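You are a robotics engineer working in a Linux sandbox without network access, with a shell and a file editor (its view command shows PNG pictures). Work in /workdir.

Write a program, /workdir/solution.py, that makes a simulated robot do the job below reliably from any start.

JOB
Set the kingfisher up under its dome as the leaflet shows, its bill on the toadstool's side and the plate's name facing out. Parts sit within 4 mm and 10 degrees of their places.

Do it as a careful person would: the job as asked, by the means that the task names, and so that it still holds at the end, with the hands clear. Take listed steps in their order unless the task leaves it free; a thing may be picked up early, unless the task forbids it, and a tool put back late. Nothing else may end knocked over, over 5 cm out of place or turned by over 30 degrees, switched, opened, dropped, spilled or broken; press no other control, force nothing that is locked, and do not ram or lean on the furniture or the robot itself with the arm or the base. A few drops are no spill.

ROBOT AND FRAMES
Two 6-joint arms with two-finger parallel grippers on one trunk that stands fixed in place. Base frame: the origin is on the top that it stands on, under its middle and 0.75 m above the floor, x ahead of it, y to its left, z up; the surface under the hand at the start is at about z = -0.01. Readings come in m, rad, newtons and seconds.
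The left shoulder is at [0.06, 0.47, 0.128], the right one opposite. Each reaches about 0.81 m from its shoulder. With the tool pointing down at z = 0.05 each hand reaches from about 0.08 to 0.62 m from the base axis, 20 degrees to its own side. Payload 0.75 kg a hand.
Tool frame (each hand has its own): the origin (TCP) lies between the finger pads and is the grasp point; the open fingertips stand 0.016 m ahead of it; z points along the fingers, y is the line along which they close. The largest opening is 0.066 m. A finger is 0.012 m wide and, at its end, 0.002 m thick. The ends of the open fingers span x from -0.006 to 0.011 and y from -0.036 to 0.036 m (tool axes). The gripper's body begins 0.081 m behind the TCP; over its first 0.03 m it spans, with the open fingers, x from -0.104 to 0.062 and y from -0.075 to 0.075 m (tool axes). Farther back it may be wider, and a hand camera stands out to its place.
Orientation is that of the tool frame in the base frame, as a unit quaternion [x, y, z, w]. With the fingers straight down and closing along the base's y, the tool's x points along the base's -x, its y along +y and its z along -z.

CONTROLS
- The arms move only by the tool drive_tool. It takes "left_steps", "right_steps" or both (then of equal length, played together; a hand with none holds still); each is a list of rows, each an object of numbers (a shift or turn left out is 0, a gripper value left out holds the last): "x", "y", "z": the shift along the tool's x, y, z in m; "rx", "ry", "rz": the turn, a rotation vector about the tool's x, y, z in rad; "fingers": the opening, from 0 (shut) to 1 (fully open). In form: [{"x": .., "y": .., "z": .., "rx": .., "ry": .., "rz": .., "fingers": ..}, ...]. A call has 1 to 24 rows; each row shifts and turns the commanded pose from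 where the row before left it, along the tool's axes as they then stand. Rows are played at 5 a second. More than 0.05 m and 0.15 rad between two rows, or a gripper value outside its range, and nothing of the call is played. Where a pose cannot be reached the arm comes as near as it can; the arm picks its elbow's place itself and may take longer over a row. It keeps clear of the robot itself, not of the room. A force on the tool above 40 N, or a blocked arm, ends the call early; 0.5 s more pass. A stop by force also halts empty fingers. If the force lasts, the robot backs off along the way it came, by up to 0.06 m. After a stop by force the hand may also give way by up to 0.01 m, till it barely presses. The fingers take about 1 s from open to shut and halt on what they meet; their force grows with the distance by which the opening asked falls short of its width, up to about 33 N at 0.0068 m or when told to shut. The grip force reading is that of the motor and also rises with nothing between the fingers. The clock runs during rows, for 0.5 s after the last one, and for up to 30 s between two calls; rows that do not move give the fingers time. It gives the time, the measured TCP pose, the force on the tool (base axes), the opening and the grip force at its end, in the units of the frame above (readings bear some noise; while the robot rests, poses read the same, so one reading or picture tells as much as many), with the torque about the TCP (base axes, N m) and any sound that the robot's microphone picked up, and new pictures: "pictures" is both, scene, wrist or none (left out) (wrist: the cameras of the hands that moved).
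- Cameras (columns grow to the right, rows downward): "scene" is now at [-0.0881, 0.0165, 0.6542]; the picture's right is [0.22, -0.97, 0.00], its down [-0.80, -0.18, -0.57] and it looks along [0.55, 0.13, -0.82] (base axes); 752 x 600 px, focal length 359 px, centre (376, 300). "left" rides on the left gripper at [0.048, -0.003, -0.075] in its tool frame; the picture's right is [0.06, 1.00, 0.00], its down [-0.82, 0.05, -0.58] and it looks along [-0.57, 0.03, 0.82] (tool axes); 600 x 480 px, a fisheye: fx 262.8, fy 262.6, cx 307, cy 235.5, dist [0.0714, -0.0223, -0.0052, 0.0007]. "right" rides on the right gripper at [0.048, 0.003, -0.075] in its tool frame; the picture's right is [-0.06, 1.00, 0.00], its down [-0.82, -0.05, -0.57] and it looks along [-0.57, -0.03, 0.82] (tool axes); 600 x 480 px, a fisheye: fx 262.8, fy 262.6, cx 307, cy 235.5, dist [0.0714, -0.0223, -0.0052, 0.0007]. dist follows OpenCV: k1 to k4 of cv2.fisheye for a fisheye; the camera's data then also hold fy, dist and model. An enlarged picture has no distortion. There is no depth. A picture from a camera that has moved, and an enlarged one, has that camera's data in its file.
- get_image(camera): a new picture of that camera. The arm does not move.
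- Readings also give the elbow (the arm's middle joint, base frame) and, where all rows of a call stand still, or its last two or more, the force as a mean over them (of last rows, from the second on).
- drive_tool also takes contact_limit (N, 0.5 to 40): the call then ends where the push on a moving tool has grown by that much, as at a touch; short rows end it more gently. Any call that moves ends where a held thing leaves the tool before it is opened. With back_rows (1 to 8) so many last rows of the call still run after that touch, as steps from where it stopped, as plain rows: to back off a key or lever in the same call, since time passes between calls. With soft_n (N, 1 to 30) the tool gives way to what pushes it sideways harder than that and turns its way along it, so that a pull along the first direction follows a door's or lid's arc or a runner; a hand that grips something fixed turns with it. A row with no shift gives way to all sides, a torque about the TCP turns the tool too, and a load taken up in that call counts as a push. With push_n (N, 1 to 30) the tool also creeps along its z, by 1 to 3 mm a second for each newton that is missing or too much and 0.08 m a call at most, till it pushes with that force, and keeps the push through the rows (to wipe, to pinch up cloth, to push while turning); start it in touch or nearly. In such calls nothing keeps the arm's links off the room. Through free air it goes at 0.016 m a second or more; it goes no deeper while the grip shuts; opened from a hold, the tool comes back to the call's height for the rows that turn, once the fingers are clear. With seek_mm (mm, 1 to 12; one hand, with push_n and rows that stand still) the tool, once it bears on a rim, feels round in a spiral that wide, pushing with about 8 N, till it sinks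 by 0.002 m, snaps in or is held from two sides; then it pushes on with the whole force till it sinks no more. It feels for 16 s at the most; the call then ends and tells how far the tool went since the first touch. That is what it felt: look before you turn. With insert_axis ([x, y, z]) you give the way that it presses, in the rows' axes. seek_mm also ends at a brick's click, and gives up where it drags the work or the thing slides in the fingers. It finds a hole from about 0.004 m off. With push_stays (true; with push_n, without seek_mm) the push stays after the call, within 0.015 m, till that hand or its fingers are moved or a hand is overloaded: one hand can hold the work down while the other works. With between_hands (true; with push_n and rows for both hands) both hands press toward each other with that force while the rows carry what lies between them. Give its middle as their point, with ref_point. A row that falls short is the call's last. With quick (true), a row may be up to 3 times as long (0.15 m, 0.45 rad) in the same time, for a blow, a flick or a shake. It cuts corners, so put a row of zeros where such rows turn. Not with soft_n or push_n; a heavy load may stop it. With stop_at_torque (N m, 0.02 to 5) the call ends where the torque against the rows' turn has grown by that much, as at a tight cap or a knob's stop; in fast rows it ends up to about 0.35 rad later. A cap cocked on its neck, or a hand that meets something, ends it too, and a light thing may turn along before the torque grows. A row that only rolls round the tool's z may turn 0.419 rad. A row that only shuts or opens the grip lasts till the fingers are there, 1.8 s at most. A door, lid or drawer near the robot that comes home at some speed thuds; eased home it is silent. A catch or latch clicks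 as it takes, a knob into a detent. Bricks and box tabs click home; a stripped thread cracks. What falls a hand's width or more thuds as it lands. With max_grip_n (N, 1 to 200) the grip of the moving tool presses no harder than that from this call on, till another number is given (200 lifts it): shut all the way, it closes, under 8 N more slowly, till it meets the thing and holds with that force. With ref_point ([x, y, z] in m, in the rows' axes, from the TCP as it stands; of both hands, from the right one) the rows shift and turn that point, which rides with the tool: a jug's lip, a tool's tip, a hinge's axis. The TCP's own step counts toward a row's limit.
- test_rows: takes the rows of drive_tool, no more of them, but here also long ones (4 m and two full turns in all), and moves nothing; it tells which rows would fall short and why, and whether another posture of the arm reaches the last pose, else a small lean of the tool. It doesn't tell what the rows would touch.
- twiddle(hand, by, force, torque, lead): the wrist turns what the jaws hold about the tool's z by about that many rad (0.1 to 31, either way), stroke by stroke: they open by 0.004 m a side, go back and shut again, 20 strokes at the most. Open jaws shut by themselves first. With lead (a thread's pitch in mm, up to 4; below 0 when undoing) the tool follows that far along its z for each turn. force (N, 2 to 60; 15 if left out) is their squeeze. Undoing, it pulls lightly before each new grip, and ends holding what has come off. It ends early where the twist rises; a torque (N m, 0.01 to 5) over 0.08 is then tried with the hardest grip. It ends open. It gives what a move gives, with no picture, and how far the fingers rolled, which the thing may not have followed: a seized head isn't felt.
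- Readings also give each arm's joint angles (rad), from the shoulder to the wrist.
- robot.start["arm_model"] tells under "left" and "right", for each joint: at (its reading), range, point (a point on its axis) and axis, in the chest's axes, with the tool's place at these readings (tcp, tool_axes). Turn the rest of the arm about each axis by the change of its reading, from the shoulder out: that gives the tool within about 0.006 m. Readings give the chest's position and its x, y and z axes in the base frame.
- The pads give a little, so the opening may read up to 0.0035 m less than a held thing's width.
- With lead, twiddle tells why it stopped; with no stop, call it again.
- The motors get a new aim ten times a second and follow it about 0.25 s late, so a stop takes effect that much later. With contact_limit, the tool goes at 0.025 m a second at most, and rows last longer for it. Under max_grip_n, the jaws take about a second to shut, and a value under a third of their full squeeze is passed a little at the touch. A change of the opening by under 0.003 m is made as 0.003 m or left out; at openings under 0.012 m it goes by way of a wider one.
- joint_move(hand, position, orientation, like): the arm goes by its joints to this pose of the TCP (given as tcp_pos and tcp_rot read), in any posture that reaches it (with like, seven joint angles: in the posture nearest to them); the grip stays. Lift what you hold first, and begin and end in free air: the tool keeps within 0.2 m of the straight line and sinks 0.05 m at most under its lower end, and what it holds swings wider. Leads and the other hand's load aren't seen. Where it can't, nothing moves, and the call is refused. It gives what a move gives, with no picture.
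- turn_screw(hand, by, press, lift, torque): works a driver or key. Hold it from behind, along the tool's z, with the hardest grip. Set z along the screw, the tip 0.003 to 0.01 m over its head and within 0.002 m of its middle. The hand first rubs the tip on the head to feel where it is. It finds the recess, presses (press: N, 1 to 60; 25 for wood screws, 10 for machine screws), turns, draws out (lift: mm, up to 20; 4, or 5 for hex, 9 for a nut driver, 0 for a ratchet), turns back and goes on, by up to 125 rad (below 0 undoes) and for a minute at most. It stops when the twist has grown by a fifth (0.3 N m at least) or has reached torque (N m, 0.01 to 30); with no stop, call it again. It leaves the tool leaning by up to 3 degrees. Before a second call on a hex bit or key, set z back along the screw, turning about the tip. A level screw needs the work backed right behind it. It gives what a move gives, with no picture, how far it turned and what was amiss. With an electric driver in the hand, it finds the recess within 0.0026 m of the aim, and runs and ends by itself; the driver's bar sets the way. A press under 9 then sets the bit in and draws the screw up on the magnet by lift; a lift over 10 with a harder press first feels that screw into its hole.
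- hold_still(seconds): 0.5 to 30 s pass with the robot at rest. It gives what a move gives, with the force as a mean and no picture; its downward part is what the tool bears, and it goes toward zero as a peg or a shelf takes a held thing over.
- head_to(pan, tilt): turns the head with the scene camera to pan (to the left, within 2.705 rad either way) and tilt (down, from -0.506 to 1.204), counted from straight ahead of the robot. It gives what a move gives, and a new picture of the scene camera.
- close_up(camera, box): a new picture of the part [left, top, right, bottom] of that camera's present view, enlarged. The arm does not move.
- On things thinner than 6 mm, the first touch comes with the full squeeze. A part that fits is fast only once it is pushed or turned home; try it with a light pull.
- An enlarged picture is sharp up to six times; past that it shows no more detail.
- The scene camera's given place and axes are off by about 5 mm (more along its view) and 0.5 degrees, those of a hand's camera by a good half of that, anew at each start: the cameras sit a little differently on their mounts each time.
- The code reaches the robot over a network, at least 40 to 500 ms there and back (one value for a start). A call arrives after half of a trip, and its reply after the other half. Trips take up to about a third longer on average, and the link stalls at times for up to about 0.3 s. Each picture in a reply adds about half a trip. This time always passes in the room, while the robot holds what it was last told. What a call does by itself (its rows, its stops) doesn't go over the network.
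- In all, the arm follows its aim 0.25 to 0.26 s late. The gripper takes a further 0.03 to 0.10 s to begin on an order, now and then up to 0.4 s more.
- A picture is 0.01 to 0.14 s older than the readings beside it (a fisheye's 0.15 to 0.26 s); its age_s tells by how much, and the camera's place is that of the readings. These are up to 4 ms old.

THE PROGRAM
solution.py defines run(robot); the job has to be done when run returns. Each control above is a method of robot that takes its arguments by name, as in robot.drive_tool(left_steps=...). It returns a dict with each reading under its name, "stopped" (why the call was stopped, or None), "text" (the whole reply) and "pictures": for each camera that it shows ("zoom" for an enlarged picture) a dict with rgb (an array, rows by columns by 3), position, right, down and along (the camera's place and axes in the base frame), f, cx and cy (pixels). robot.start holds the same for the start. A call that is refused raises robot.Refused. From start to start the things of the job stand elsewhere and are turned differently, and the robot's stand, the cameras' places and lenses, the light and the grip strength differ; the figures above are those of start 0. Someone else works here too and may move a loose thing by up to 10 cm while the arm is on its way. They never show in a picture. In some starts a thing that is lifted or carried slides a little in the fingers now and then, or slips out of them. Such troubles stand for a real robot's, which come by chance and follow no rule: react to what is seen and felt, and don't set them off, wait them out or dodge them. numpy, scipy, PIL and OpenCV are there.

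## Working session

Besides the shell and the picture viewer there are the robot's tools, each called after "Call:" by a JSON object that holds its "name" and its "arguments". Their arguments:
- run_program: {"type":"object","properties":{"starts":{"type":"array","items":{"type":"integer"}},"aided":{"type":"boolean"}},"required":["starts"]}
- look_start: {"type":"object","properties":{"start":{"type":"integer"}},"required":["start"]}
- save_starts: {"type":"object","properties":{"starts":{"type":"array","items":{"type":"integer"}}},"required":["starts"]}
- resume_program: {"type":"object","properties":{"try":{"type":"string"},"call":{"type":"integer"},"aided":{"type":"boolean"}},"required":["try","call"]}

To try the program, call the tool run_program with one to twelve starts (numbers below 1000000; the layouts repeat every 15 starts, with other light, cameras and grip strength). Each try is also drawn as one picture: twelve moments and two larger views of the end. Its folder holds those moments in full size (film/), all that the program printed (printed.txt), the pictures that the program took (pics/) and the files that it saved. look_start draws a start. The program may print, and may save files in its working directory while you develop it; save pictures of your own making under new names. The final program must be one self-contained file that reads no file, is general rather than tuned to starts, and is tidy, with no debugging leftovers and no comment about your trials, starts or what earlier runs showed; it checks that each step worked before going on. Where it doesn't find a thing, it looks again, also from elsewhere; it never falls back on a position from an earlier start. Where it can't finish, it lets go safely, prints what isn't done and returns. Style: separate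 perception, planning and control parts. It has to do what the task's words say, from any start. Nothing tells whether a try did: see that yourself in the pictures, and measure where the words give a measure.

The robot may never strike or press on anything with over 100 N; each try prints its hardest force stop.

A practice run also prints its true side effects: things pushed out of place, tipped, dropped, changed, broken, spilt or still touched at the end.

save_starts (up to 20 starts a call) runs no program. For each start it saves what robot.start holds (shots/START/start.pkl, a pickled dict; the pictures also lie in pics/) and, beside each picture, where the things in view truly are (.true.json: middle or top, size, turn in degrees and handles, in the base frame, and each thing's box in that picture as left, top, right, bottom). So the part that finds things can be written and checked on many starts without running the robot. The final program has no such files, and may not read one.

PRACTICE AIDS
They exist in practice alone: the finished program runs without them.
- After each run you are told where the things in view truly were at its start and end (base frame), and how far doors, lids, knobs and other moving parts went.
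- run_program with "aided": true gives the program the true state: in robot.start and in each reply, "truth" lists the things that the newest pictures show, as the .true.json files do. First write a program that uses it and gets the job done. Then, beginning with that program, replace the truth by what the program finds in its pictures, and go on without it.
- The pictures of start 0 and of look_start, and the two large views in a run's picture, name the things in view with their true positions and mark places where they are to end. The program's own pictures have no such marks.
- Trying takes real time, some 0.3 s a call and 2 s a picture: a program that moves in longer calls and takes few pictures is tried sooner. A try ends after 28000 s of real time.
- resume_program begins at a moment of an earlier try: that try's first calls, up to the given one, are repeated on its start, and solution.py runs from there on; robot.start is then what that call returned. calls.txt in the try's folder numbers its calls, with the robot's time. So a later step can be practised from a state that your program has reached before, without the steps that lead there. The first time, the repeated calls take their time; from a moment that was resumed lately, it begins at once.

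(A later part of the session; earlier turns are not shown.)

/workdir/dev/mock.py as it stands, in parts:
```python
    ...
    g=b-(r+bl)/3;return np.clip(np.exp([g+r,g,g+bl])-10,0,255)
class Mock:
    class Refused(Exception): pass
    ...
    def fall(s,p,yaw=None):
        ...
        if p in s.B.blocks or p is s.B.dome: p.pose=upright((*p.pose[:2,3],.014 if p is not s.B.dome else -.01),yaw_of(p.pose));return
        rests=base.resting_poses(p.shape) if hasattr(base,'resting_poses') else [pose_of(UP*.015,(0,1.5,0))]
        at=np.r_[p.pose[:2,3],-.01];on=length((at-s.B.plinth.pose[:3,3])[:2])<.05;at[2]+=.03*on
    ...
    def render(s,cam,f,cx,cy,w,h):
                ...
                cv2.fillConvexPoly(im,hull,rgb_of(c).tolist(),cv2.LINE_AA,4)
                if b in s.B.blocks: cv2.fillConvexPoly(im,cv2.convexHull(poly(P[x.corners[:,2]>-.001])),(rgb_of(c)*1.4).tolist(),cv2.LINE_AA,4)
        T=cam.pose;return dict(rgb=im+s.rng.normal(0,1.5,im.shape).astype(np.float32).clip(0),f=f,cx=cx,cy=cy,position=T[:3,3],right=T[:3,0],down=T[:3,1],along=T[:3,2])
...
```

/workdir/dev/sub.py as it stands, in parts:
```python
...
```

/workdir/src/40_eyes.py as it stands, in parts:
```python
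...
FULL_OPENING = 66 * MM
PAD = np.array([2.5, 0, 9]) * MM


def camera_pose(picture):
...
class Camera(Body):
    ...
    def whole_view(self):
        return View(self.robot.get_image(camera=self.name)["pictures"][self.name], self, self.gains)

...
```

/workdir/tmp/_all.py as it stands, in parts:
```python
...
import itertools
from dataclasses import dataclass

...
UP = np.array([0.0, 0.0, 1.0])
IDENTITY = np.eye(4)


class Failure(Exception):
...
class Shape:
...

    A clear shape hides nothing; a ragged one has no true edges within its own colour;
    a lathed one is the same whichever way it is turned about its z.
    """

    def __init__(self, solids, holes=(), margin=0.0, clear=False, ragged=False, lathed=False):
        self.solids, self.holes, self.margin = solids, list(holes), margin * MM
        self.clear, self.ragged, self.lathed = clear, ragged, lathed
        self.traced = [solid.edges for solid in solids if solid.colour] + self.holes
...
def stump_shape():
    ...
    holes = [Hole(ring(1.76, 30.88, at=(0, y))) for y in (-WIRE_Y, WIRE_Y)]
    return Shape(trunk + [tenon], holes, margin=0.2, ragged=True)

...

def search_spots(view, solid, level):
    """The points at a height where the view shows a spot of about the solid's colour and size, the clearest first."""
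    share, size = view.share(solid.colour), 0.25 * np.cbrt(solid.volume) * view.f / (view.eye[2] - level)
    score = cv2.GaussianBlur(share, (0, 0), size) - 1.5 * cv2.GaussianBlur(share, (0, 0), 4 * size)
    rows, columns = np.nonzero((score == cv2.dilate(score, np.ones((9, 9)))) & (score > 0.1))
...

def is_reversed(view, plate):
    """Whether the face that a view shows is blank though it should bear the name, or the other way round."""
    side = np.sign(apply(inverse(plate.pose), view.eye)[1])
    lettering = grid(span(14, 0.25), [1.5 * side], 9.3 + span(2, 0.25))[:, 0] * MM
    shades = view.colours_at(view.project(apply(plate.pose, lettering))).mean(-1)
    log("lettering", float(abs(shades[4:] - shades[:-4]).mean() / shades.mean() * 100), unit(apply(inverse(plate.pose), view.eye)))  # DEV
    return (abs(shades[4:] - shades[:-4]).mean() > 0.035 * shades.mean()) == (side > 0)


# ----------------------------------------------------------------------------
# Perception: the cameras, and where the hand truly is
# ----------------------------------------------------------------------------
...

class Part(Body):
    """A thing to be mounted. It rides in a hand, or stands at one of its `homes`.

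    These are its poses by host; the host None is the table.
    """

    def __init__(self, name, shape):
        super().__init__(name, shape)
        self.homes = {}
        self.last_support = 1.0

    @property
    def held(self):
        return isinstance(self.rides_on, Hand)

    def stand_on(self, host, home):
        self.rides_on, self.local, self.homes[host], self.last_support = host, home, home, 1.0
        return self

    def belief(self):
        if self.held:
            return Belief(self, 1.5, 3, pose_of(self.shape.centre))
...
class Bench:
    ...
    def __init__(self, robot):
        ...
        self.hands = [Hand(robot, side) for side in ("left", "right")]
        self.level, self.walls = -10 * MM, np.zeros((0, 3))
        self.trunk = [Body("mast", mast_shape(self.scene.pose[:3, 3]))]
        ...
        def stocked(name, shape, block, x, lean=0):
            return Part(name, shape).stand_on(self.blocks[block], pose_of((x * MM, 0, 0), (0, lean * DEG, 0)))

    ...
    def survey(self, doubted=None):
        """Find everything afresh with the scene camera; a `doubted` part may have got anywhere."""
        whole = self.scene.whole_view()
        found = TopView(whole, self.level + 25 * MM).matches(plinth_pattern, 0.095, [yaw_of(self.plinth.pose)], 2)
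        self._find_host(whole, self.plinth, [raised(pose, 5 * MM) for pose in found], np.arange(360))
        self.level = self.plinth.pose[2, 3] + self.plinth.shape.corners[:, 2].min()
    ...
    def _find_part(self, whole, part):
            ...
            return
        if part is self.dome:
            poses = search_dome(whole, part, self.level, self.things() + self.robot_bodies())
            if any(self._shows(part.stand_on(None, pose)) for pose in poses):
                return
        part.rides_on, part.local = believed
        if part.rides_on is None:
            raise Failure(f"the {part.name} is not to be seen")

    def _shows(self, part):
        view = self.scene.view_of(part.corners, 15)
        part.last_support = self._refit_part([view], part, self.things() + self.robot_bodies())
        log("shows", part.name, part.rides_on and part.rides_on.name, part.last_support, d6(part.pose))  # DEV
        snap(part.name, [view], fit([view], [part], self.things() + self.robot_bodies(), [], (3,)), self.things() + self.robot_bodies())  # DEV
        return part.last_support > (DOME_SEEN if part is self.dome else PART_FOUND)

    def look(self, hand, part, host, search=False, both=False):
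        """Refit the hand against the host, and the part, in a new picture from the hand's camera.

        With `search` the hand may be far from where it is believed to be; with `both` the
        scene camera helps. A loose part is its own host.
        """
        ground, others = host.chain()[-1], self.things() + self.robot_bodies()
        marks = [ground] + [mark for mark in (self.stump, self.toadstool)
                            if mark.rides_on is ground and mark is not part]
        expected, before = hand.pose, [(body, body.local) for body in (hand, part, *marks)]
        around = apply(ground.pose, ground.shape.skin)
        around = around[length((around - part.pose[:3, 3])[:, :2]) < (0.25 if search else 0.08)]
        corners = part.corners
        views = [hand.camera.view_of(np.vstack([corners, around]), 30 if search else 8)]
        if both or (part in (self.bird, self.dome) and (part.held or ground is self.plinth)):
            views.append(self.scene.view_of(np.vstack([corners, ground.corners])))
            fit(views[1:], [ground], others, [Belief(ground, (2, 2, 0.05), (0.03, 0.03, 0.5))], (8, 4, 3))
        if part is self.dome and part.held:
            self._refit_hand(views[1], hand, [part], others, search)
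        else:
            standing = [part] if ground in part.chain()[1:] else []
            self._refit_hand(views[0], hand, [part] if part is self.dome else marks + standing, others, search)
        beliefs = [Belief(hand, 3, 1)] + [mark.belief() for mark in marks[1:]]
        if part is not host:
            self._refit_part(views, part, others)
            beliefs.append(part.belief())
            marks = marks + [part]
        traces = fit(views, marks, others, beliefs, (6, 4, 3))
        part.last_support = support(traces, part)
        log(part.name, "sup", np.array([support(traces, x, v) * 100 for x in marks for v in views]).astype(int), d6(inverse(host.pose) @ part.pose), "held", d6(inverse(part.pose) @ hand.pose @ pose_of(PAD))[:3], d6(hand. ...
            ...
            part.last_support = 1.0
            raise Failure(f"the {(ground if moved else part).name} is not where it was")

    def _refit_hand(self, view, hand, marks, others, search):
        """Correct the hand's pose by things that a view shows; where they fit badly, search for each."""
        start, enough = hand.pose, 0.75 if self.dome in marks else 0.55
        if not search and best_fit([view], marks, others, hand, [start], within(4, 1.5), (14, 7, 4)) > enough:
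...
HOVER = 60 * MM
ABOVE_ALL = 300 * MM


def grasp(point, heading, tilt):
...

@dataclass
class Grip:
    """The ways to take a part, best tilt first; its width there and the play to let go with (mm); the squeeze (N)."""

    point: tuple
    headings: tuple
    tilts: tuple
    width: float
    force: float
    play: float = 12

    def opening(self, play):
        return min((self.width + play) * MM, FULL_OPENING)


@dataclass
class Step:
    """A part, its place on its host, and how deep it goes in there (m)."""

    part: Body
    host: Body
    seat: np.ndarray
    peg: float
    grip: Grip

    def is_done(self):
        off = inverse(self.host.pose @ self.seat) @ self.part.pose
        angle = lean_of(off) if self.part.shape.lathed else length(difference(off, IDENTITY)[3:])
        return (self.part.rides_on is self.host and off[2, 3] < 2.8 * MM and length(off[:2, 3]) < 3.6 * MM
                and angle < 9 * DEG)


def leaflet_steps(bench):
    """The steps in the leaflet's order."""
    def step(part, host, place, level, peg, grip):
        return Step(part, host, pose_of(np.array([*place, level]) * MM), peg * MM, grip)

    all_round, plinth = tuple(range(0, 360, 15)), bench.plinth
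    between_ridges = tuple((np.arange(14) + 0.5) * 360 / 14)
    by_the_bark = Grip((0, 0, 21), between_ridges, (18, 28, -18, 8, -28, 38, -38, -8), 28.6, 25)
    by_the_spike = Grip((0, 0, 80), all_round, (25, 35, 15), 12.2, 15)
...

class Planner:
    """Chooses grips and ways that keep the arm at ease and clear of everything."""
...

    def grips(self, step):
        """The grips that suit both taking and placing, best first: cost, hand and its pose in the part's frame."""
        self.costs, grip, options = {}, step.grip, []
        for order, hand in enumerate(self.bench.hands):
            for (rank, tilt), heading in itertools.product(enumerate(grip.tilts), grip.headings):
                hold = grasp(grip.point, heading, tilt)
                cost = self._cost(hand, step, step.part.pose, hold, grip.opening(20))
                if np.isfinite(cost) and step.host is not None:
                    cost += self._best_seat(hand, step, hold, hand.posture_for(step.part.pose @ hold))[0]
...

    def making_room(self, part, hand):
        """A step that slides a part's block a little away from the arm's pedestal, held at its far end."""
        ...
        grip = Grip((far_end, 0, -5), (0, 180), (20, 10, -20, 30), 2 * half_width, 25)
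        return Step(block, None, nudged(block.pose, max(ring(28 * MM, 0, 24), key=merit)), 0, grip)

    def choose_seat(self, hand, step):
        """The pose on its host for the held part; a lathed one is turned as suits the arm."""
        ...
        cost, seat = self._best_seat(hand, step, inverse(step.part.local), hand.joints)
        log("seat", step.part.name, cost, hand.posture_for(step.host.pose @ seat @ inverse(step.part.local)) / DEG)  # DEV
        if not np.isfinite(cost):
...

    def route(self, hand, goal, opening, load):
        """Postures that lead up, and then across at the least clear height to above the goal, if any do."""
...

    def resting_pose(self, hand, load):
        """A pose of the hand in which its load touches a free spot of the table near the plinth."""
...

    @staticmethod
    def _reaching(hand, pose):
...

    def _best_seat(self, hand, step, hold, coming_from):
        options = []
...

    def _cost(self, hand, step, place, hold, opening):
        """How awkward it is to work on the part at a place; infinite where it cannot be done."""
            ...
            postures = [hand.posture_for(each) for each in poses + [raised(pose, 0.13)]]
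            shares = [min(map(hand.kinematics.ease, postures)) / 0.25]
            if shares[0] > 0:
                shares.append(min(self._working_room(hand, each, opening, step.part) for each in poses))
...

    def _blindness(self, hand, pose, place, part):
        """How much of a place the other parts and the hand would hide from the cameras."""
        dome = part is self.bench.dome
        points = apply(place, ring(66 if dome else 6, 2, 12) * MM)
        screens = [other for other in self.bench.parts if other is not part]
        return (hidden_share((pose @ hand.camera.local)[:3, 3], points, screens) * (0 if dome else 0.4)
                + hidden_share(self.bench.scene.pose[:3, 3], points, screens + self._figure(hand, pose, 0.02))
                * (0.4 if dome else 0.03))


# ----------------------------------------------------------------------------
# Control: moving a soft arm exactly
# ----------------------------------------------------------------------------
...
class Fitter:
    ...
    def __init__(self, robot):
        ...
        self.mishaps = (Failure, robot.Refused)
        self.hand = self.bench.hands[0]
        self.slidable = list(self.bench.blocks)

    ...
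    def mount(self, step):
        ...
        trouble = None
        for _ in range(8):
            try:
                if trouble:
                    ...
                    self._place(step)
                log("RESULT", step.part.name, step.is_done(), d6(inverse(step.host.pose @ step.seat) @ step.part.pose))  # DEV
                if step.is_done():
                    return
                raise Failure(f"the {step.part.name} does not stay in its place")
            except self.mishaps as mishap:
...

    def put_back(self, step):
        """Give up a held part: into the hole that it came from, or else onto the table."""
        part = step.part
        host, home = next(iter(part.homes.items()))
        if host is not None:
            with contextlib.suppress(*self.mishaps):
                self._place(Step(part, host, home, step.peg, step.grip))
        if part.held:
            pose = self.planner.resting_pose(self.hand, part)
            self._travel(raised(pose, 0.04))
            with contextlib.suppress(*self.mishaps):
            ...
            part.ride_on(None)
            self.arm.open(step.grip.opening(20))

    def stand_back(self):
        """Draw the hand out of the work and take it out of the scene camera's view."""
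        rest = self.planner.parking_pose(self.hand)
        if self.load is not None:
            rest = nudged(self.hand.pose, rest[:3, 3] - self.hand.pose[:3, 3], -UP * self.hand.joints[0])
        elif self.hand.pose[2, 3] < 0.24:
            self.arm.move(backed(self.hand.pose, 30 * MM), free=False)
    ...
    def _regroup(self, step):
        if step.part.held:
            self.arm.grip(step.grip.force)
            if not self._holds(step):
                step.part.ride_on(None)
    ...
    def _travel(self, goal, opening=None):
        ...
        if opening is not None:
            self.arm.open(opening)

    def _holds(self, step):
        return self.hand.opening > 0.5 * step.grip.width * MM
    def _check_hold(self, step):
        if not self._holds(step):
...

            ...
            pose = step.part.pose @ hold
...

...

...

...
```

```bash
cd /workdir && python3 - <<'EOF'
import sys;sys.path.insert(0,'dev')
from sub import *
sub('10_','from dataclasses import dataclass','from dataclasses import dataclass, replace')
# shapes
sub('20_','''    a lathed one is the same whichever way it is turned about its z.''','''    a lathed one is the same whichever way it is turned about its z, a reversible one after half a turn.''')
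sub('20_','ragged=False, lathed=False):','ragged=False, lathed=False, reversible=False):')
sub('20_','self.clear, self.ragged, self.lathed = clear, ragged, lathed','self.clear, self.ragged, self.lathed, self.reversible = clear, ragged, lathed, reversible')
sub('25_','holes, margin=0.2, ragged=True)','holes, margin=0.2, ragged=True, reversible=True)')
cut('37_','def is_reversed',None,'''def is_reversed(view, plate):
    """Whether a view shows a face of the plate blank that should bear the name, or the other way round."""
    side = unit(apply(inverse(plate.pose), view.eye))[1]
    pixels = view.project(apply(plate.pose, grid(span(14, 0.25), [1.5 * np.sign(side)], 9.3 + span(2, 0.25))[:, 0] * MM))
    shades = view.colours_at(pixels).mean(-1)
    lettered = abs(shades[4:] - shades[:-4]).mean() > 0.04 * shades.mean()
    log("lettering", float(abs(shades[4:] - shades[:-4]).mean() / shades.mean() * 100), float(side), level=2)  # DEV
    return abs(side) > 0.3 and view.holds(pixels).all() and lettered == (side > 0)


''')
# bench
cut('45_','class Part(Body)','    def stand_on','''class Part(Body):
    """A thing to be mounted. It rides in a hand, stands at one of its `homes`, or has fallen.

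    The homes are its poses by host; the host None is the table. Its `stock` is the block
    that it came in. It counts as `strayed` from a fall till it stands in a hole again.
    """

    def __init__(self, name, shape, stock=None):
        super().__init__(name, shape)
        self.stock, self.homes, self.strayed, self.last_support = stock, {}, False, 1.0

    @property
    def held(self):
        return isinstance(self.rides_on, Hand)

    @property
    def fallen(self):
        return self.rides_on is None and self.stock is not None

''')
sub('45_','''    def belief(self):
''','''    def reverse(self):
        """Take it to face the other way."""
        self.local, self.strayed = self.local @ HALF_TURN, True
        if self.rides_on in self.homes:
            self.homes[self.rides_on] = self.homes[self.rides_on] @ HALF_TURN

    def belief(self):
        if self.fallen:
            return Belief(self, 2, 10, pose_of(self.shape.centre))
''')
sub('10_','IDENTITY = np.eye(4)\n','IDENTITY = np.eye(4)\nHALF_TURN = np.diag([-1.0, -1.0, 1.0, 1.0])\n')
sub('45_','''            return Part(name, shape).stand_on(self.blocks[block], pose_of((x * MM, 0, 0), (0, lean * DEG, 0)))''','''            part = Part(name, shape, self.blocks[block])
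            return part.stand_on(part.stock, pose_of((x * MM, 0, 0), (0, lean * DEG, 0)))''')
cut('45_','        if part is self.dome:\n            poses = search_dome','    def look(','''        part.rides_on, part.local = believed
        if part is self.dome:
            poses = search_dome(whole, part, self.level, self.things() + self.robot_bodies())
            if any(self._shows(part.stand_on(None, pose)) for pose in poses):
                return
        elif self._find_fallen(whole, part):
            return
        part.rides_on, part.local = believed
        if part.rides_on is None:
            raise Failure(f"the {part.name} is not to be seen")

    def _find_fallen(self, whole, part):
        """Look closely at the spots of a part's colour round the place where it was lost; tell whether it is one."""
        if part.fallen and part.strayed and self._shows(part):
            return True
        others = [thing for thing in self.things() if thing is not part]
        screens = [other for other in others if other not in (self.plinth, *self.blocks)] + self.robot_bodies()
        spots = [spot for spot in search_spots(whole, part.shape.bulk, self.level + 15 * MM)
                 if length((spot - part.pose[:3, 3])[:2]) < 0.3 and not hidden_share(whole.eye, spot[None], screens)]
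        reach = length(part.shape.corners - part.shape.bulk.centre).max()
        for spot in spots[:20]:
            view = self.scene.view_of(spot + ring(reach + 15 * MM, 0), 0)
            part.rides_on, part.local = None, search_lying(view, part.shape, spot, self.level, others)
            log("spot", spot / MM, support(fit([view], [part], others, [], (3,))), d6(part.pose))  # DEV
            snap("lying", [view], fit([view], [part], others, [], (3,)), self.things() + self.robot_bodies())  # DEV
            if support(fit([view], [part], others, [], (3,))) > PART_FOUND and self._shows(part):
                part.strayed = True
                return True
        return False

    def _shows(self, part):
        view = self.scene.view_of(part.corners, 15)
        part.last_support = self._refit_part([view], part, self.things() + self.robot_bodies())
        log("shows", part.name, part.rides_on and part.rides_on.name, part.last_support, d6(part.pose))  # DEV
        snap(part.name, [view], fit([view], [part], self.things() + self.robot_bodies(), [], (3,)), self.things() + self.robot_bodies())  # DEV
        shown = part.last_support > (DOME_SEEN if part is self.dome else PART_FOUND)
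        if shown and part is self.plate and is_reversed(view, part):
            part.reverse()
        return shown

''')
sub('45_','if both or (part in (self.bird','if both or part.fallen or (part in (self.bird')
sub('45_','''        if part is not host:
            self._refit_part(views, part, others)
            beliefs.append(part.belief())
            marks = marks + [part]
''','''        if part is not host:
            self._refit_part(views, part, others)
            marks = marks + [part]
        if part is not host or part.fallen:
            beliefs.append(part.belief())
''')
sub('45_','traces = fit(views, marks, others, beliefs, (6, 4, 3))','traces = fit(views, marks, others, beliefs, (20, 10, 6, 4, 3) if part.fallen else (6, 4, 3))')
sub('45_','''is not where it was")
''','''is not where it was")
        if part is self.plate and is_reversed(views[0], part):
            part.reverse()
            raise Failure("the plate's name is on its other side")
''')
# plan
cut('55_','@dataclass\nclass Grip','class Planner','''@dataclass
class Grip:
    """The ways to take a part, best tilt first; its width there and the play to let go with (mm); the squeeze (N).

    Headings and tilts count from an axis that leans by `lean` (degrees) about the part's y.
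    """

    point: tuple
    headings: tuple
    tilts: tuple
    width: float
    force: float
    play: float = 12
    lean: float = 0

    def opening(self, play):
        return min((self.width + play) * MM, FULL_OPENING)

    def holds(self):
        """The tool's poses in the frame of a standing part, each with a cost."""
        return [(0.03 * rank, grasp(self.point, heading, tilt))
                for rank, tilt in enumerate(self.tilts) for heading in self.headings]

    def holds_from_above(self, body):
        """The same for a body that lies anyhow: the fingers close about level, and their tips stay off the ground."""
        holds, axis = [], body.pose @ pose_of(np.array(self.point) * MM, (0, self.lean * DEG, 0))
        headings = np.unique(np.round(np.add.outer(self.headings, (0, 180)) % 360, 3))
        for heading, tilt in itertools.product(headings, range(-176, 180, 8)):
            pads = axis @ grasp((0, 0, 0), heading, tilt) @ pose_of(PAD)
            slope = abs(pads[2, 1])
            if slope < 0.14:
                pads = nudged(pads, turn=pads[2, 1] * np.cross(UP, pads[:3, 1]))
            if pads[2, 2] < -0.55 and slope < (0.14 if body.shape.lathed else 0.45):
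                tips = apply(pads, FINGERTIP - PAD)[:, 2].min()
                pads = raised(pads, max(body.bottom + 0.7 * MM - tips, 0))
                holds.append((slope, inverse(body.pose) @ pads @ pose_of(-PAD)))
        return holds


@dataclass
class Step:
    """A part, its place on its host, how deep it goes in there (m), and the grips on it."""

    part: Body
    host: Body
    seat: np.ndarray
    peg: float
    grips: tuple

    def is_done(self):
        off, shape = inverse(self.host.pose @ self.seat) @ self.part.pose, self.part.shape
        if shape.reversible and off[0, 0] < 0:
            off = off @ HALF_TURN
        angle = lean_of(off) if shape.lathed else length(difference(off, IDENTITY)[3:])
        return (self.part.rides_on is self.host and off[2, 3] < 2.8 * MM and length(off[:2, 3]) < 3.6 * MM
                and angle < 9 * DEG)

    def choices(self):
        """The step with the part turned each way that it may be, and with a cost; a strayed one may go to its block."""
        part = self.part
        spins = [upright((0, 0, 0), spin * DEG) for spin in range(0, 360, 15 if part.shape.lathed else 180)]
        any_way = part.shape.lathed or (part.shape.reversible and part.strayed)
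        return ([(0, replace(self, seat=self.seat @ spin)) for spin in (spins if any_way else spins[:1])]
                + [(0.6, replace(self, host=part.stock, seat=part.homes[part.stock] @ spin))
                   for spin in spins if part.strayed])


def leaflet_steps(bench):
    """The steps in the leaflet's order. A grip without tilts serves only for a fallen part."""
    def step(part, host, place, level, peg, *grips):
        return Step(part, host, pose_of(np.array([*place, level]) * MM), peg * MM, grips)

    all_round, plinth = tuple(range(0, 360, 15)), bench.plinth
    between_ridges = tuple((np.arange(14) + 0.5) * 360 / 14)
    by_the_bark = Grip((0, 0, 21), between_ridges, (18, 28, -18, 8, -28, 38, -38, -8), 28.6, 25)
    by_the_spike = Grip((0, 0, 80), all_round, (25, 35, 15), 12.2, 15)
    by_the_cap = Grip((0, 0, 20), all_round, (30, 20, 40, 10), 22.7, 20)
    by_the_head = Grip((-21, 0, 56.5), (0,), (20, 28, 10, 0, -10), 22, 22, play=9)
    by_back_and_breast = Grip((-3, 0, 34), (90,), (), 32, 25, lean=-40)
    by_the_ends = Grip((0, 0, 11), (90,), (30, 20, 10, 0), 45.1, 20)
    by_the_faces = Grip((0, 0, 10), (0,), (), 3, 20)
    by_the_knob = Grip((0, 0, KNOB - 7.5), all_round, (-45, -35, -55), 26.6, 200)
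    return [step(bench.stump, plinth, MORTISE, 0, 15, by_the_bark),
            step(bench.bulrushes[0], plinth, RUSH_HOLES[1], 0, 15, by_the_spike),
            step(bench.bulrushes[1], plinth, RUSH_HOLES[0], 0, 15, by_the_spike),
            step(bench.toadstool, plinth, TOADSTOOL_HOLE, 0, 15, by_the_cap),
            step(bench.bird, bench.stump, (0, 0), STUMP_HEIGHT, 14, by_the_head, by_back_and_breast),
            step(bench.plate, plinth, SLOT, RIM_LEVEL, 9, by_the_ends, by_the_faces),
            step(bench.dome, plinth, (0, 0), RIM_LEVEL, 7, by_the_knob)]


''')
sub('40_','PAD = np.array([2.5, 0, 9]) * MM\n','PAD = np.array([2.5, 0, 9]) * MM\nFINGERTIP = np.array([(-2.4, 0, 16), (7.6, 0, 16)]) * MM\n')
sub('55_','ABOVE_ALL = 300 * MM\n','ABOVE_ALL = 300 * MM\nCOST_OF_LAYING_DOWN = 2.5\n')
cut('55_','    def grips(self','    def making_room','''    def grips(self, step):
        """The grips that suit both taking and placing, best first: cost, hand, grip and the hand's pose on the part."""
        self.costs = {}
        options = self._options(step, step.part, step.part.fallen)
        log("costs", np.array([o[0] * 100 for o in options[:30:3]]), level=2)  # DEV
        return options

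''')
sub('55_','0, grip)\n','0, (grip,))\n')
cut('55_','    def choose_seat','    def route','''    def choose_seat(self, hand, step, grip):
        """The one of a step's choices that suits the part best as it is held, if any does."""
        self.costs = {}
        cost, choice = self._best_seat(hand, step, grip, inverse(step.part.local), hand.joints)
        log("seat", step.part.name, choice.host.name, cost, hand.posture_for(choice.host.pose @ choice.seat @ inverse(step.part.local)) / DEG)  # DEV
        return choice if np.isfinite(cost) else None

''')
cut('55_','    def resting_pose','    @staticmethod','''    def resting_pose(self, hand, step):
        """A pose of the hand in which its load touches a free spot of the table, and can be taken up well again."""
        def merit(pose):
            return min(self._room(hand, raised(pose, 20 * MM), hand.opening, load),
                       hand.kinematics.ease(hand.posture_for(pose)) / 10,
                       *(gap(Body(load.name, load.shape, pose @ load.local), other) for other in others))

        def is_handy(pose):
            options = self._options(step, Body(load.name, load.shape, pose @ load.local), True)
            return any(cost < 1.8 for cost, *_ in options)

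        load, others = step.part, self._obstacles(hand, step.part)
        start = nudged(hand.pose, -np.r_[load.corners.mean(0)[:2], load.bottom])
        spots = [spot for radius in (0.18, 0.26)
                 for spot in ring(radius, self.bench.level, 16, at=self.bench.plinth.pose[:2, 3])]
        poses = sorted((upright(spot, yaw * DEG) @ start for yaw in (0, 45, -45, 90, -90, 135, -135) for spot in spots),
                       key=lambda pose: -round(merit(pose), 3))
        return next((pose for pose in poses[:60] if load.strayed and is_handy(pose)), poses[0])

''')
cut('55_','    def _best_seat','    def _cost','''    def _options(self, step, body, lying):
        """The grips on a part that stands or lies where the body does, best first."""
        options = []
        for (order, hand), grip in itertools.product(enumerate(self.bench.hands), step.grips):
            for rank, hold in grip.holds_from_above(body) if lying else grip.holds():
                pose = body.pose @ hold
                cost = self._cost(hand, step, body.pose, hold, grip.opening(20))
                if np.isfinite(cost) and step.host is not None:
                    cost += min(self._best_seat(hand, step, grip, hold, hand.posture_for(pose))[0],
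                                COST_OF_LAYING_DOWN + length(pose[:2, 2]) if lying else np.inf)
                if np.isfinite(cost):
                    options.append((cost + rank + 0.1 * order, hand, grip, hold))
        return sorted(options, key=lambda option: option[0])

    def _best_seat(self, hand, step, grip, hold, coming_from):
        options = []
        for detour, choice in step.choices():
            place = choice.host.pose @ choice.seat
            travel = abs(hand.posture_for(place @ hold) - coming_from)[3:].sum()
            options.append((self._cost(hand, step, place, hold, grip.opening(grip.play)) + detour + 0.02 * travel, choice))
        return min(options, key=lambda option: option[0])

''')
# job
sub('70_','''        self.hand = self.bench.hands[0]
''','''        self.hand, self.grip = self.bench.hands[0], None
''')
sub('70_','for _ in range(8):\n            try:','for _ in range(10):\n            try:')
sub('70_','does not stay in its place','is not in its place')
cut('70_','    def put_back','    def stand_back','''    def put_back(self, step):
        """Give up a held part: into the hole that it came from, or else onto the table."""
        part = step.part
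        if part.stock is not None:
            with contextlib.suppress(*self.mishaps):
                self._place(replace(step, host=part.stock, seat=part.homes[part.stock]))
        if part.held:
            self._lay_down(step)

''')
sub('70_','self.arm.grip(step.grip.force)\n            if not self._holds(step):','self.arm.grip(self.grip.force)\n            if not self._holds():')
cut('70_','    def _holds','            raise Failure(f"the {step.part.name} has slipped','''    def _holds(self):
        return self.hand.opening > 0.5 * self.grip.width * MM

    def _check_hold(self, step):
        if not self._holds():
''')
sub('70_','The best hand and hold that','The best hand, grip and hold that')
sub('70_','for cost, hand, hold in','for cost, hand, grip, hold in')
sub('70_','return hand, hold','return hand, grip, hold')
sub('70_','def _take(self, step, hand, hold):','def _take(self, step, hand, grip, hold):')
sub('70_','part, grip, host = step.part, step.grip, step.part.rides_on or step.part','part, host, self.grip = step.part, step.part.rides_on or step.part, grip')
sub('70_','self.arm.open(step.grip.opening(20))','self.arm.open(step.grips[0].opening(20))',0)
cut('70_','    def _place(','        self._watch(step, search=True)','''    def _lay_down(self, step):
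        pose = self.planner.resting_pose(self.hand, step)
        log("NOTE lay down", d6(pose @ step.part.local))  # DEV
        self._travel(raised(pose, 0.04))
        self.arm.settle(raised(pose, 0.02), PAD, 2 * MM)
        with contextlib.suppress(*self.mishaps):
            self.arm.move(pose, 3 * MM, free=False)
        step.part.ride_on(None)
        self.arm.open(self.grip.opening(20))

    def _place(self, step):
        """Set the held part into a hole; one that goes into none as it is held is laid down for a new grip."""
        choice = self.planner.choose_seat(self.hand, step, self.grip)
        if choice is None:
            self._lay_down(step)
        else:
            self._insert(choice)

    def _insert(self, step):
        part, hand = step.part, self.hand
        part.homes[step.host] = step.seat
        self._travel(self._aim(step, step.peg + 25 * MM, 0))
''')
sub('70_','(step, seat','(step',0)
sub('70_','(self, step, seat','(self, step',0)
sub('70_','step.host.pose @ seat','step.host.pose @ step.seat',0)
sub('70_','''        self.arm.open(step.grip.opening(step.grip.play))''','''        part.strayed = False
        self.arm.open(self.grip.opening(self.grip.play))''')
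sub('dev/mock.py',"rests=base.resting_poses(p.shape) if hasattr(base,'resting_poses') else [pose_of(UP*.015,(0,1.5,0))]","rests=resting_poses(p)")
sub('dev/mock.py','class Mock:','''def resting_poses(p):
    E=dict(plate=[(0,90),(180,90)],bird=[(0,83),(180,83)],toadstool=[(0,76)],bulrush=[(0,89)],stump=[(k*360/14+360/28,94) for k in range(7)])[p.name]
    R=[pose_of(turn=(b*DEG,0,0))@pose_of(turn=UP*a*DEG) for a,b in E]
    return [raised(r,-apply(r,p.shape.corners)[:,2].min()) for r in R]
class Mock:''')
EOF
python3 dev/build.py && python3 dev/lint.py
cat > tmp/mc.py <<'EOF'
import sys,time;sys.path.insert(0,'dev')
from mock import *
base.log=lambda *a,**k:None
for i in map(int,sys.argv[1]):
  o='';t0=time.time()
  for n in range(0,15,2):
    m=Mock(n,[]);B=m.B;P=Planner(B);S=m.steps
    for h in B.hands: h.local=np.eye(4);m.setq(h,h.posture_for(P.parking_pose(h)),.066)
    for t in S[:i]: t.part.stand_on(t.host,t.seat)
    s=S[i];p=s.part;p0=p.pose;p.strayed=True
    for k in range(4):
        p.rides_on,p.local=None,raised(p0,.05);so=sys.stdout;sys.stdout=open(os.devnull,'w');m.fall(p);sys.stdout=so
        g=P.grips(s)
        if not g: o+=' X';continue
        c,h,gr,hold=g[0];sc,ch=P._best_seat(h,s,gr,hold,h.posture_for(p.pose@hold))
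        o+=' %s%.1f'%('L' if sc>9 else 'D' if ch.host is s.host else 'S',c)
  print(p.name,o,round(time.time()-t0),flush=True)
EOF
export OMP_NUM_THREADS=1; (python3 tmp/mc.py 540 > tmp/a1.txt 2>&1 &) ; timeout 500 python3 tmp/mc.py 23; cat tmp/a1.txt
```

```text
2063 lines
long 945 121 pixels = view.project(apply(plate.pose, grid(span(14, 0.25), [1.5 * np
long 1591 123 options.append((self._cost(hand, step, place, hold, grip.opening(grip.
unused ['run', '_']
seen_from {'eye'}
undefined set()
bulrush  L3.9 D0.5 D0.6 D0.6 D0.5 D0.6 D0.9 D0.6 L3.3 D0.6 L3.0 L4.5 D0.6 D0.6 S2.1 L3.6 D0.7 D0.6 D0.6 D0.6 D0.6 D0.6 D0.9 D0.6 S2.7 D0.5 S2.7 D1.2 D0.6 D0.6 D0.5 D1.2 177
toadstool  D0.2 D0.5 D2.2 L2.6 L3.7 L2.6 D0.2 D0.2 D0.2 D0.1 D0.7 D0.3 D0.6 X D0.2 D1.7 D0.5 D0.3 D0.2 X D0.7 D0.5 D0.2 D0.2 L2.8 D0.2 X D0.3 X D0.2 L2.6 D0.2 229
plate  D0.6 S1.4 L3.0 D0.6 X D0.7 L3.0 X S1.5 L3.4 X S1.2 D0.6 L3.0 L3.0 L3.0 L3.0 S1.4 X X L3.5 D0.7 S1.3 S1.2 X L3.0 X X L3.0 L3.1 S1.2 D0.6 32
bird  D1.0 S1.3 S1.5 L3.3 X D0.6 X X L2.8 D0.4 S0.8 S0.9 D0.3 D0.3 D1.4 X S1.1 X D1.0 S0.8 D1.5 D0.3 S0.9 L3.3 D0.4 S0.8 S0.9 S0.9 X D0.9 S0.8 D0.3 33
stump  X L3.7 X X D0.4 D1.3 L3.1 X X D1.1 D0.6 D0.7 X D0.5 D1.2 S3.0 D0.8 D1.0 D0.4 X X L3.6 L3.9 L3.2 D0.8 L3.0 L3.0 L3.2 X D0.3 D0.4 D0.8 49
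```

```bash
cd /workdir && export OMP_NUM_THREADS=1; (M=1 ONLY=45 timeout 550 python3 dev/mock.py 3 drop:bird:3 drop:plate:3 > tmp/a1.txt 2>&1 &) ; M=0 ONLY=03 timeout 550 python3 dev/mock.py 1 drop:stump:3 drop:bulrush:3 drop:toad:3 2>&1 | tail -12 | cut -c1-1200; sleep 20; tail -12 tmp/a1.txt | cut -c1-1200
```

```text
** ['drop', 'bird', '3']
** lies bird [339.6 170.7  32.3   2.4 118.1 133.5]
Stopped: the plate's name is on its other side
Not mounted: plate
[1, 1, 1, 1, 1, 0, 0] 292 calls 142 s
== m1_mock
 | 16 bird l12 #0.23 t-10  <31:the held thing left the tool> | 46 bird l12 #0.92 t-36 lvvv- <87:the bird is not in its place> | 98 bird l12 #0.23 t-10 lvvv+ | 139 plate l12 #0.14 t10  <145:the plate's name is on its other side> | 156 plate l12 #0.23 t10  <160:the plate's name is on its other side> | 172 plate l12 #0.23 t10  <176:the plate's name is on its other side> | 188 plate l12 #0.23 t10  <192:the plate's name is on its other side> | 204 plate l12 #0.23 t10  <208:the plate's name is on its other side> | 220 plate l12 #0.23 t10  <224:the plate's name is on its other side> | 236 plate l12 #0.23 t10  <240:the plate's name is on its other side> | 252 plate l12 #0.23 t10  <256:the plate's name is on its other side> | 268 plate l12 #0.23 t10  <272:the plate's name is on its other side> | 284 plate l12 #0.23 t10  <288:the plate's name is on its other side>
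```

```bash
cd /workdir && export OMP_NUM_THREADS=1; dev/sm m0 | cut -c1-900; python3 - <<'EOF'
import sys;sys.path.insert(0,'dev')
from sub import *
sub('dev/mock.py','''                if b in s.B.blocks: cv2''','''                if b.name=='plate' and apply(inverse(b.pose),eye)[1]<0:
                    for u in np.arange(-15,15,2.): cv2.fillConvexPoly(im,poly(apply(b.pose,np.array([(u,-1.5,7),(u+.8,-1.5,7),(u+.8,-1.5,12),(u,-1.5,12)])*MM)),(50,35,15),cv2.LINE_AA,4)
                if b in s.B.blocks: cv2''')
EOF
cat > tmp/name.py <<'EOF'
import sys;sys.path.insert(0,'dev')
import base
from base import *
o=[];base.log=lambda *a,**k:o.append((round(a[1],1),round(a[2],2)))
S=plate_shape()
for f in sorted(glob.glob('runs/02[3-9]*/snap/*plate.pkl')):
    vs,b=loadsnap(f)
    if vs[0].camera.name!='scene' and is_reversed(vs[0],Body('p',S,dict(b)['plate'])): print(f,o[-1])
print(len(o),sorted(o)[:15])
EOF
python3 tmp/name.py
```

```text
== m0_mock
 | 16 stump l12 #0.09 t18  <31:the held thing left the tool> | 47 stump l12 #2.97 t96  (61:lay down [ 159.5 194.5 10. 81. -104.1 122.2])- <65:the stump is not in its place> | 80 stump l12 #0.77 t-48 lvvv+ | 114 bulrus l12 #0.02 t25  <129:the held thing left the tool> (158:survey failed) (185:survey failed) (213:survey failed) | 232 bulrus l12 #0.55 t88 llvlvlvvlvlvvlv <312:the bulrush does not go in> <313:there is no clear way> <314:there is no clear way> <315:there is no clear way> <316:there is no clear way> <317:there is no clear way> <318:there is no clear way> <319:there is no clear way> <320:there is no clear way>lllvlvlvlvlvlv
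runs/023_start19/snap/0217_plate.pkl (3.9, -0.49)
runs/024_start19/snap/0248_plate.pkl (3.3, -0.48)
runs/025_start32/snap/0213_plate.pkl (3.4, -0.34)
runs/025_start38/snap/0231_plate.pkl (2.1, -0.48)
runs/025_start39/snap/0219_plate.pkl (2.4, -0.37)
runs/025_start41/snap/0263_plate.pkl (3.9, -0.48)
runs/028_start158/snap/0295_plate.pkl (2.7, -0.41)
runs/028_start38/snap/0263_plate.pkl (2.2, -0.49)
runs/029_start49/snap/0225_plate.pkl (2.7, -0.44)
655 [(0.7, -0.27), (1.8, -0.2), (2.1, -0.48), (2.1, -0.23), (2.2, -0.49), (2.4, -0.37), (2.5, -0.16), (2.7, -0.44), (2.7, -0.41), (2.8, -0.27), (2.8, -0.26), (3.0, -0.23), (3.1, -0.22), (3.1, -0.2), (3.3, -0.48)]
```

```bash
cd /workdir && python3 dev/mont.py 4 400 runs/025_start38/snap/0231_plate.jpg runs/025_start39/snap/0219_plate.jpg runs/029_start49/snap/0225_plate.jpg $(ls runs/m0_mock/snap/02[2]*_bulrush.jpg | head -1); dev/lg m0 129 262 'spot|shows|line|lower|seat| sup' | awk 'NR<8 || /^22[6-9]|^2[3-9]/' | cut -c1-130 | head -30
```

```text
138 shows dome None 0.90 [271.7 -91.9 -9.2 -0 -0.1 0]
139 shows bulrush groundwork block 0.00 [364.8 387.3 17.4 0.1 -0.2 -94.2]
140 shows bulrush plinth 0.03 [366.8 90.4 19.6 2.5 2 -122]
141 spot [350 196.6 6.9] 0.15 [263.2 156.1 93.4 -117.4 75.9 -35.8]
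142 spot [396.1 173 6.9] 0.17 [318.4 160.3 74.3 -71 108.1 -45.6]
143 spot [402.3 74.6 6.9] 0.18 [337.5 114.6 91.8 1.9 139.4 -34.1]
144 spot [413.1 149.5 6.9] 0.15 [342.6 106.4 86.3 -139.9 1 -46.5]
226 spot [324.7 195.1 6.9] 0.19 [272.1 156.9 60.7 -113.3 45.8 -53.1]
227 spot [417 111.7 6.9] 0.17 [329.2 112.7 103.2 -18.3 142 -12.9]
228 spot [241.7 114.2 6.9] 0.17 [232.1 76 104.8 -136.1 -69.2 -34]
229 spot [313.7 66.7 6.9] 0.53 [368.3 93.2 25.9 -66.2 -80.6 94.1]
230 shows bulrush None 0.54 [367.3 93.1 27.7 -66.3 -80.8 94]
237 bulrush sup [49 0] [0 0 0 0 0 0] held [-2.5 -69.3 84.2] [-2.2 -9.2 0.5 -1.9 0.1 0.2] 32.20 [0 0 0]
241 bulrush sup [55 61] [0 0 0 0 0 0] held [-6.6 -26.1 80] [-0.6 -8 3.4 -3.4 -3.8 0.3] 32.20 [0 0 0]
245 bulrush sup [57 0] [0 0 0 0 0 0] held [-2.4 -1.9 81.4] [-2 -6.2 2.1 -4.2 -3.4 -0.1] 32.20 [0 0 0]
248 bulrush sup [57 0] [0 0 0 0 0 0] held [-0.3 -1 80.1] [-2.1 -6.1 2.4 -4.7 -3.2 -0] 32.20 [0 0 0]
250 seat bulrush plinth 0.19 [-26.2 48.2 82.9 -83.1 85.9 129.5]
253 bulrush sup [0 0 87] [26.1 36.2 97.2 -1.2 -0 -105.4] held [-0.3 -0.7 80.3] [2.6 -6 -2.1 0.2 -5.4 1.7] 11.70 [0 0 0]
255 bulrush sup [0 0 88] [26.2 35.9 37.2 0 -0.1 -105] held [-0.3 -0.8 80.2] [2.5 -6 -2.2 0.1 -5.4 1.6] 11.70 [0 0 0]
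255 line 22.18 [0 0.2 37.2]
257 bulrush sup [0 0 87] [26 35.9 24.9 -0 0 -105] held [-0.3 -0.8 80.2] [2.5 -6 -2.2 0.1 -5.4 1.6] 11.70 [0 0 0]
257 line 10.00 [0.1 0 24.9]
260 bulrush sup [0 86 73 84 88 68] [24.6 33.8 18.4 -4.7 0.6 -107.4] held [-0.6 -2.6 79.5] [1.6 -3.2 -1 2.7 -1 -1.6] 11.70 [0 0 0]
260 line 2.50 [3.2 -1.6 18.4]
```

View /workdir/tmp/m.png

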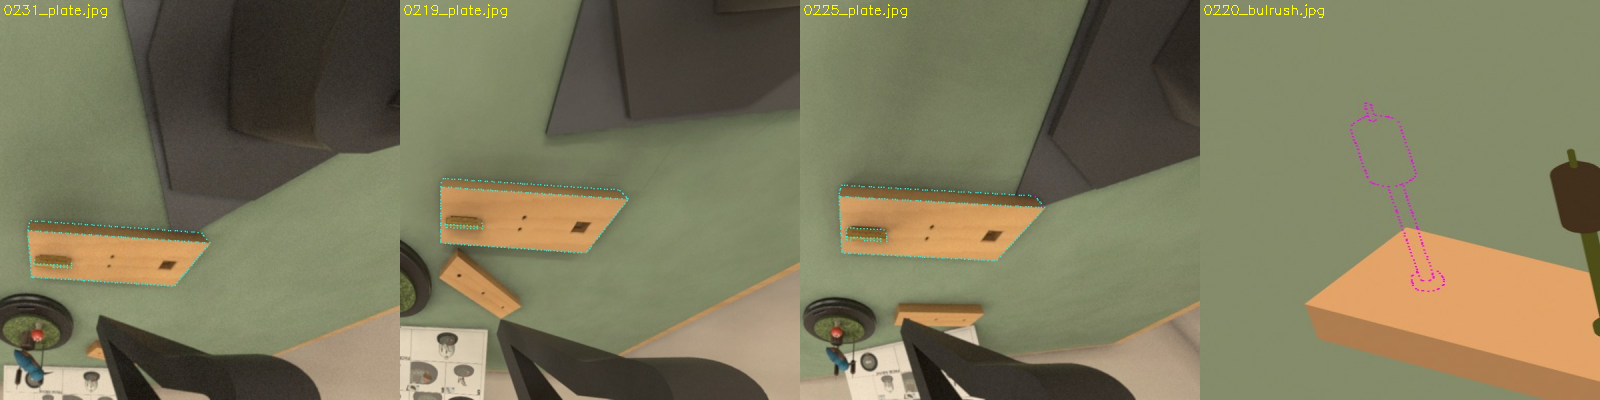

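```bash
cd /workdir && export OMP_NUM_THREADS=1; python3 - <<'EOF'
import sys;sys.path.insert(0,'dev')
from sub import *
cut('37_','def search_spots','    score = cv2','''def search_spots(view, earlier, solid, level):
    """Points at a height where a view shows a spot of the solid's colour and size, those new since `earlier` first."""
    places = view.on_level(grid(*map(np.arange, view.size)).swapaxes(0, 1), level)
    change = length(view.smooth - earlier.colours_at(earlier.project(places)))
    share = view.share(solid.colour) * np.clip(change / 30, 0.5, 1) ** 2
    size = 0.25 * np.cbrt(solid.volume) * view.f / (view.eye[2] - level)
''')
cut('37_','    pixels = view.project(apply(plate','    shades','''    lettering = grid(span(14, 0.25), [1.5 * np.sign(side)], 9.3 + span(2, 0.25))[:, 0] * MM
    pixels = view.project(apply(plate.pose, lettering))
    legible = abs(side) > 0.3 and view.holds(pixels).all() and length(pixels[0, 0] - pixels[-1, 0]) > 65
''')
sub('37_','return abs(side) > 0.3 and view.holds(pixels).all() and lettered','return legible and lettered')
sub('37_','float(side), level=2)','float(side), legible, level=2)')
sub('45_','self.level, self.walls = -10 * MM, np.zeros((0, 3))','self.level, self.walls, self.first_view = -10 * MM, np.zeros((0, 3)), None')
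sub('45_','''        whole = self.scene.whole_view()
''','''        whole = self.scene.whole_view()
        self.first_view = self.first_view or whole
''')
sub('40_','''        return View(self.robot.get_image(camera=self.name)["pictures"][self.name], self, self.gains)''','''        """A new picture, whose view stays true when the camera has moved on."""
        picture = self.robot.get_image(camera=self.name)["pictures"][self.name]
        return View(picture, Body(self.name, None, self.pose), self.gains)''')
sub('45_','search_spots(whole, part.shape.bulk','search_spots(whole, self.first_view, part.shape.bulk')
sub('45_','spots[:20]','spots[:8]')
sub('55_','''            shares = [min(map(hand.kinematics.ease, postures)) / 0.25]
            if shares[0] > 0:''','''            shares = [min(map(hand.kinematics.ease, postures)) / 0.25, (-pose[2, 2] - 0.35) / 0.2]
            if min(shares) > 0:''')
cut('55_','    def _blindness',None,'''    def _blindness(self, hand, pose, place, part):
        """How much of a place the cameras would miss: hidden by other parts or the hand, or out of the picture."""
        dome, camera = part is self.bench.dome, pose @ hand.camera.local
        points = apply(place, ring(66 if dome else 6, 2, 12) * MM)
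        screens = [other for other in self.bench.parts if other is not part]
        aside = unit(place[:3, 3] - camera[:3, 3]) @ camera[:3, 2] < np.cos(40 * DEG)
        return (max(hidden_share(camera[:3, 3], points, screens), aside) * (0 if dome else 0.4)
                + hidden_share(self.bench.scene.pose[:3, 3], points, screens + self._figure(hand, pose, 0.02))
                * (0.4 if dome else 0.03))


''')
sub('55_','''            options.append((self._cost(hand, step, place, hold, grip.opening(grip.play)) + detour + 0.02 * travel, choice))''','''            cost = self._cost(hand, step, place, hold, grip.opening(grip.play))
            options.append((cost + detour + 0.02 * travel, choice))''')
sub('55_','hold, grip.opening(20))','hold, grip.opening(grip.play if lying else 20))')
sub('70_','''        if hand is not self.hand:
            self.stand_back()''','''        opening = grip.opening(grip.play if part.fallen else 20)
        if hand is not self.hand:
            self.stand_back()''')
sub('70_','HOVER), grip.opening(20))','HOVER), opening)')
sub('70_','self.arm.open(grip.opening(20))','self.arm.open(opening)')
sub('70_','''        if self.load is not None:
            rest = nudged(self.hand.pose, rest[:3, 3] - self.hand.pose[:3, 3], -UP * self.hand.joints[0])
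        elif self.hand.pose[2, 3] < 0.24:''','''        if self.load is self.bench.dome:
            rest = nudged(self.hand.pose, rest[:3, 3] - self.hand.pose[:3, 3], -UP * self.hand.joints[0])
        elif self.load is None and self.hand.pose[2, 3] < 0.24:''')
EOF
sed -i 's/o.append((round(a\[1\],1),round(a\[2\],2)))/a[3] and o.append((round(a[1],1),round(a[2],2)))/' tmp/name.py; python3 tmp/name.py
cat > dev/exp7.py <<'EOF'

DROP = None
def run(robot):
    rng = np.random.default_rng(int(abs(robot.start['left_tcp_pos'][0]) * 1e4) + int(robot.start['pictures']['scene']['rgb'].sum() % 1000))
    F = Fitter(robot); B = F.bench; S = leaflet_steps(B); F.begin()
    todo = [S[i].part for i in (DROP or (0, 1 + rng.integers(2), 3, 4, 5))]
    draw_out = F._draw_out
    def dropping(s, host):
        draw_out(s, host)
        if s.part in todo:
            todo.remove(s.part)
            way = (B.plinth.pose - s.part.pose)[:3, 3] * (1, 1, 0)
            F.arm.move(raised(F.hand.pose, rng.uniform(0.005, 0.03)), 15 * MM)
            F._travel(nudged(F.hand.pose, way * (rng.uniform(0.03, 0.1) if rng.random() < 0.6 else rng.uniform(0.1, 0.9))))
            F.arm.open(FULL_OPENING); F.arm.move(raised(F.hand.pose, 0.03), 15 * MM); F.arm.open(0.0)
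            raise Failure('DROPPED')
    F._draw_out = dropping
    for s in S[:6]:
        if DROP and s.part not in todo and not (s is S[0] and 4 in DROP): continue
        if s is S[4] and not S[0].is_done(): continue
        try: F.mount(s)
        except F.mishaps as e:
            log('NOTE GAVE UP')
            try:
                if s.part.held: F.put_back(s)
                F.stand_back()
            except F.mishaps: break
            if s.part.rides_on is None: B.parts.remove(s.part)
    with contextlib.suppress(*F.mishaps): F.stand_back()
    print([int(s.is_done()) for s in S[:6]])
EOF
(M=1 ONLY=5 timeout 550 python3 dev/mock.py 3 drop:plate:2 > tmp/a1.txt 2>&1 &) ; M=0 ONLY=13 timeout 550 python3 dev/mock.py 1 drop:bulrush:3 drop:toad:3 2>&1 | tail -12 | cut -c1-900; tail -12 tmp/a1.txt | cut -c1-900
```

```text
604 [(4.5, -0.31), (12.3, -0.44), (13.3, -0.46), (14.2, -0.52), (14.4, -0.47), (14.5, -0.48), (14.8, -0.47), (14.9, -0.5), (15.1, -0.54), (15.3, -0.46), (15.4, -0.53), (15.5, -0.46), (15.5, -0.44), (15.7, -0.54), (15.7, -0.54)]
** ['drop', 'bulrush', '3']
** lies bulrush [367.5  79.1  25.2  60.7 -79.5 -80.9]
** ['drop', 'toad', '3']
** lies toadstool [285.6 135.5  26.5  70.6  33.6  43. ]
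** lies toadstool [157.9 196.5  -3.5  75.7  -8.4 -10.7]
The kingfisher stands under its dome.
[1, 1, 1, 1, 0, 0, 0] 211 calls 99 s
== m0_mock
 | 16 bulrus l12 #0.02 t25  <30:the held thing left the tool> | 45 bulrus l12 #0.17 t40 lvvv+ | 82 bulrus l12 #0.01 t25 lvvv+ | 112 toadst l12 #0.12 t20  <127:the held thing left the tool> | 142 toadst l12 #2.79 t88  (156:lay down [154.4 195.3 -0.9 -19.4 84.6 -85.3])- <160:the toadstool is not in its place> | 175 toadst l12 #0.25 t56 lvvv+
** ['drop', 'plate', '2']
** lies plate [ 203.6  174.2   -8.5  -13.5 -120.5  120.5]
The kingfisher stands under its dome.
[1, 1, 1, 1, 1, 1, 0] 106 calls 56 s
== m1_mock
 | 16 plate l12 #0.14 t10  <29:the held thing left the tool> <43:there is no way to take the plate> <54:there is no way to take the plate> | 66 plate l12 #1.13 t55 lvv+
```

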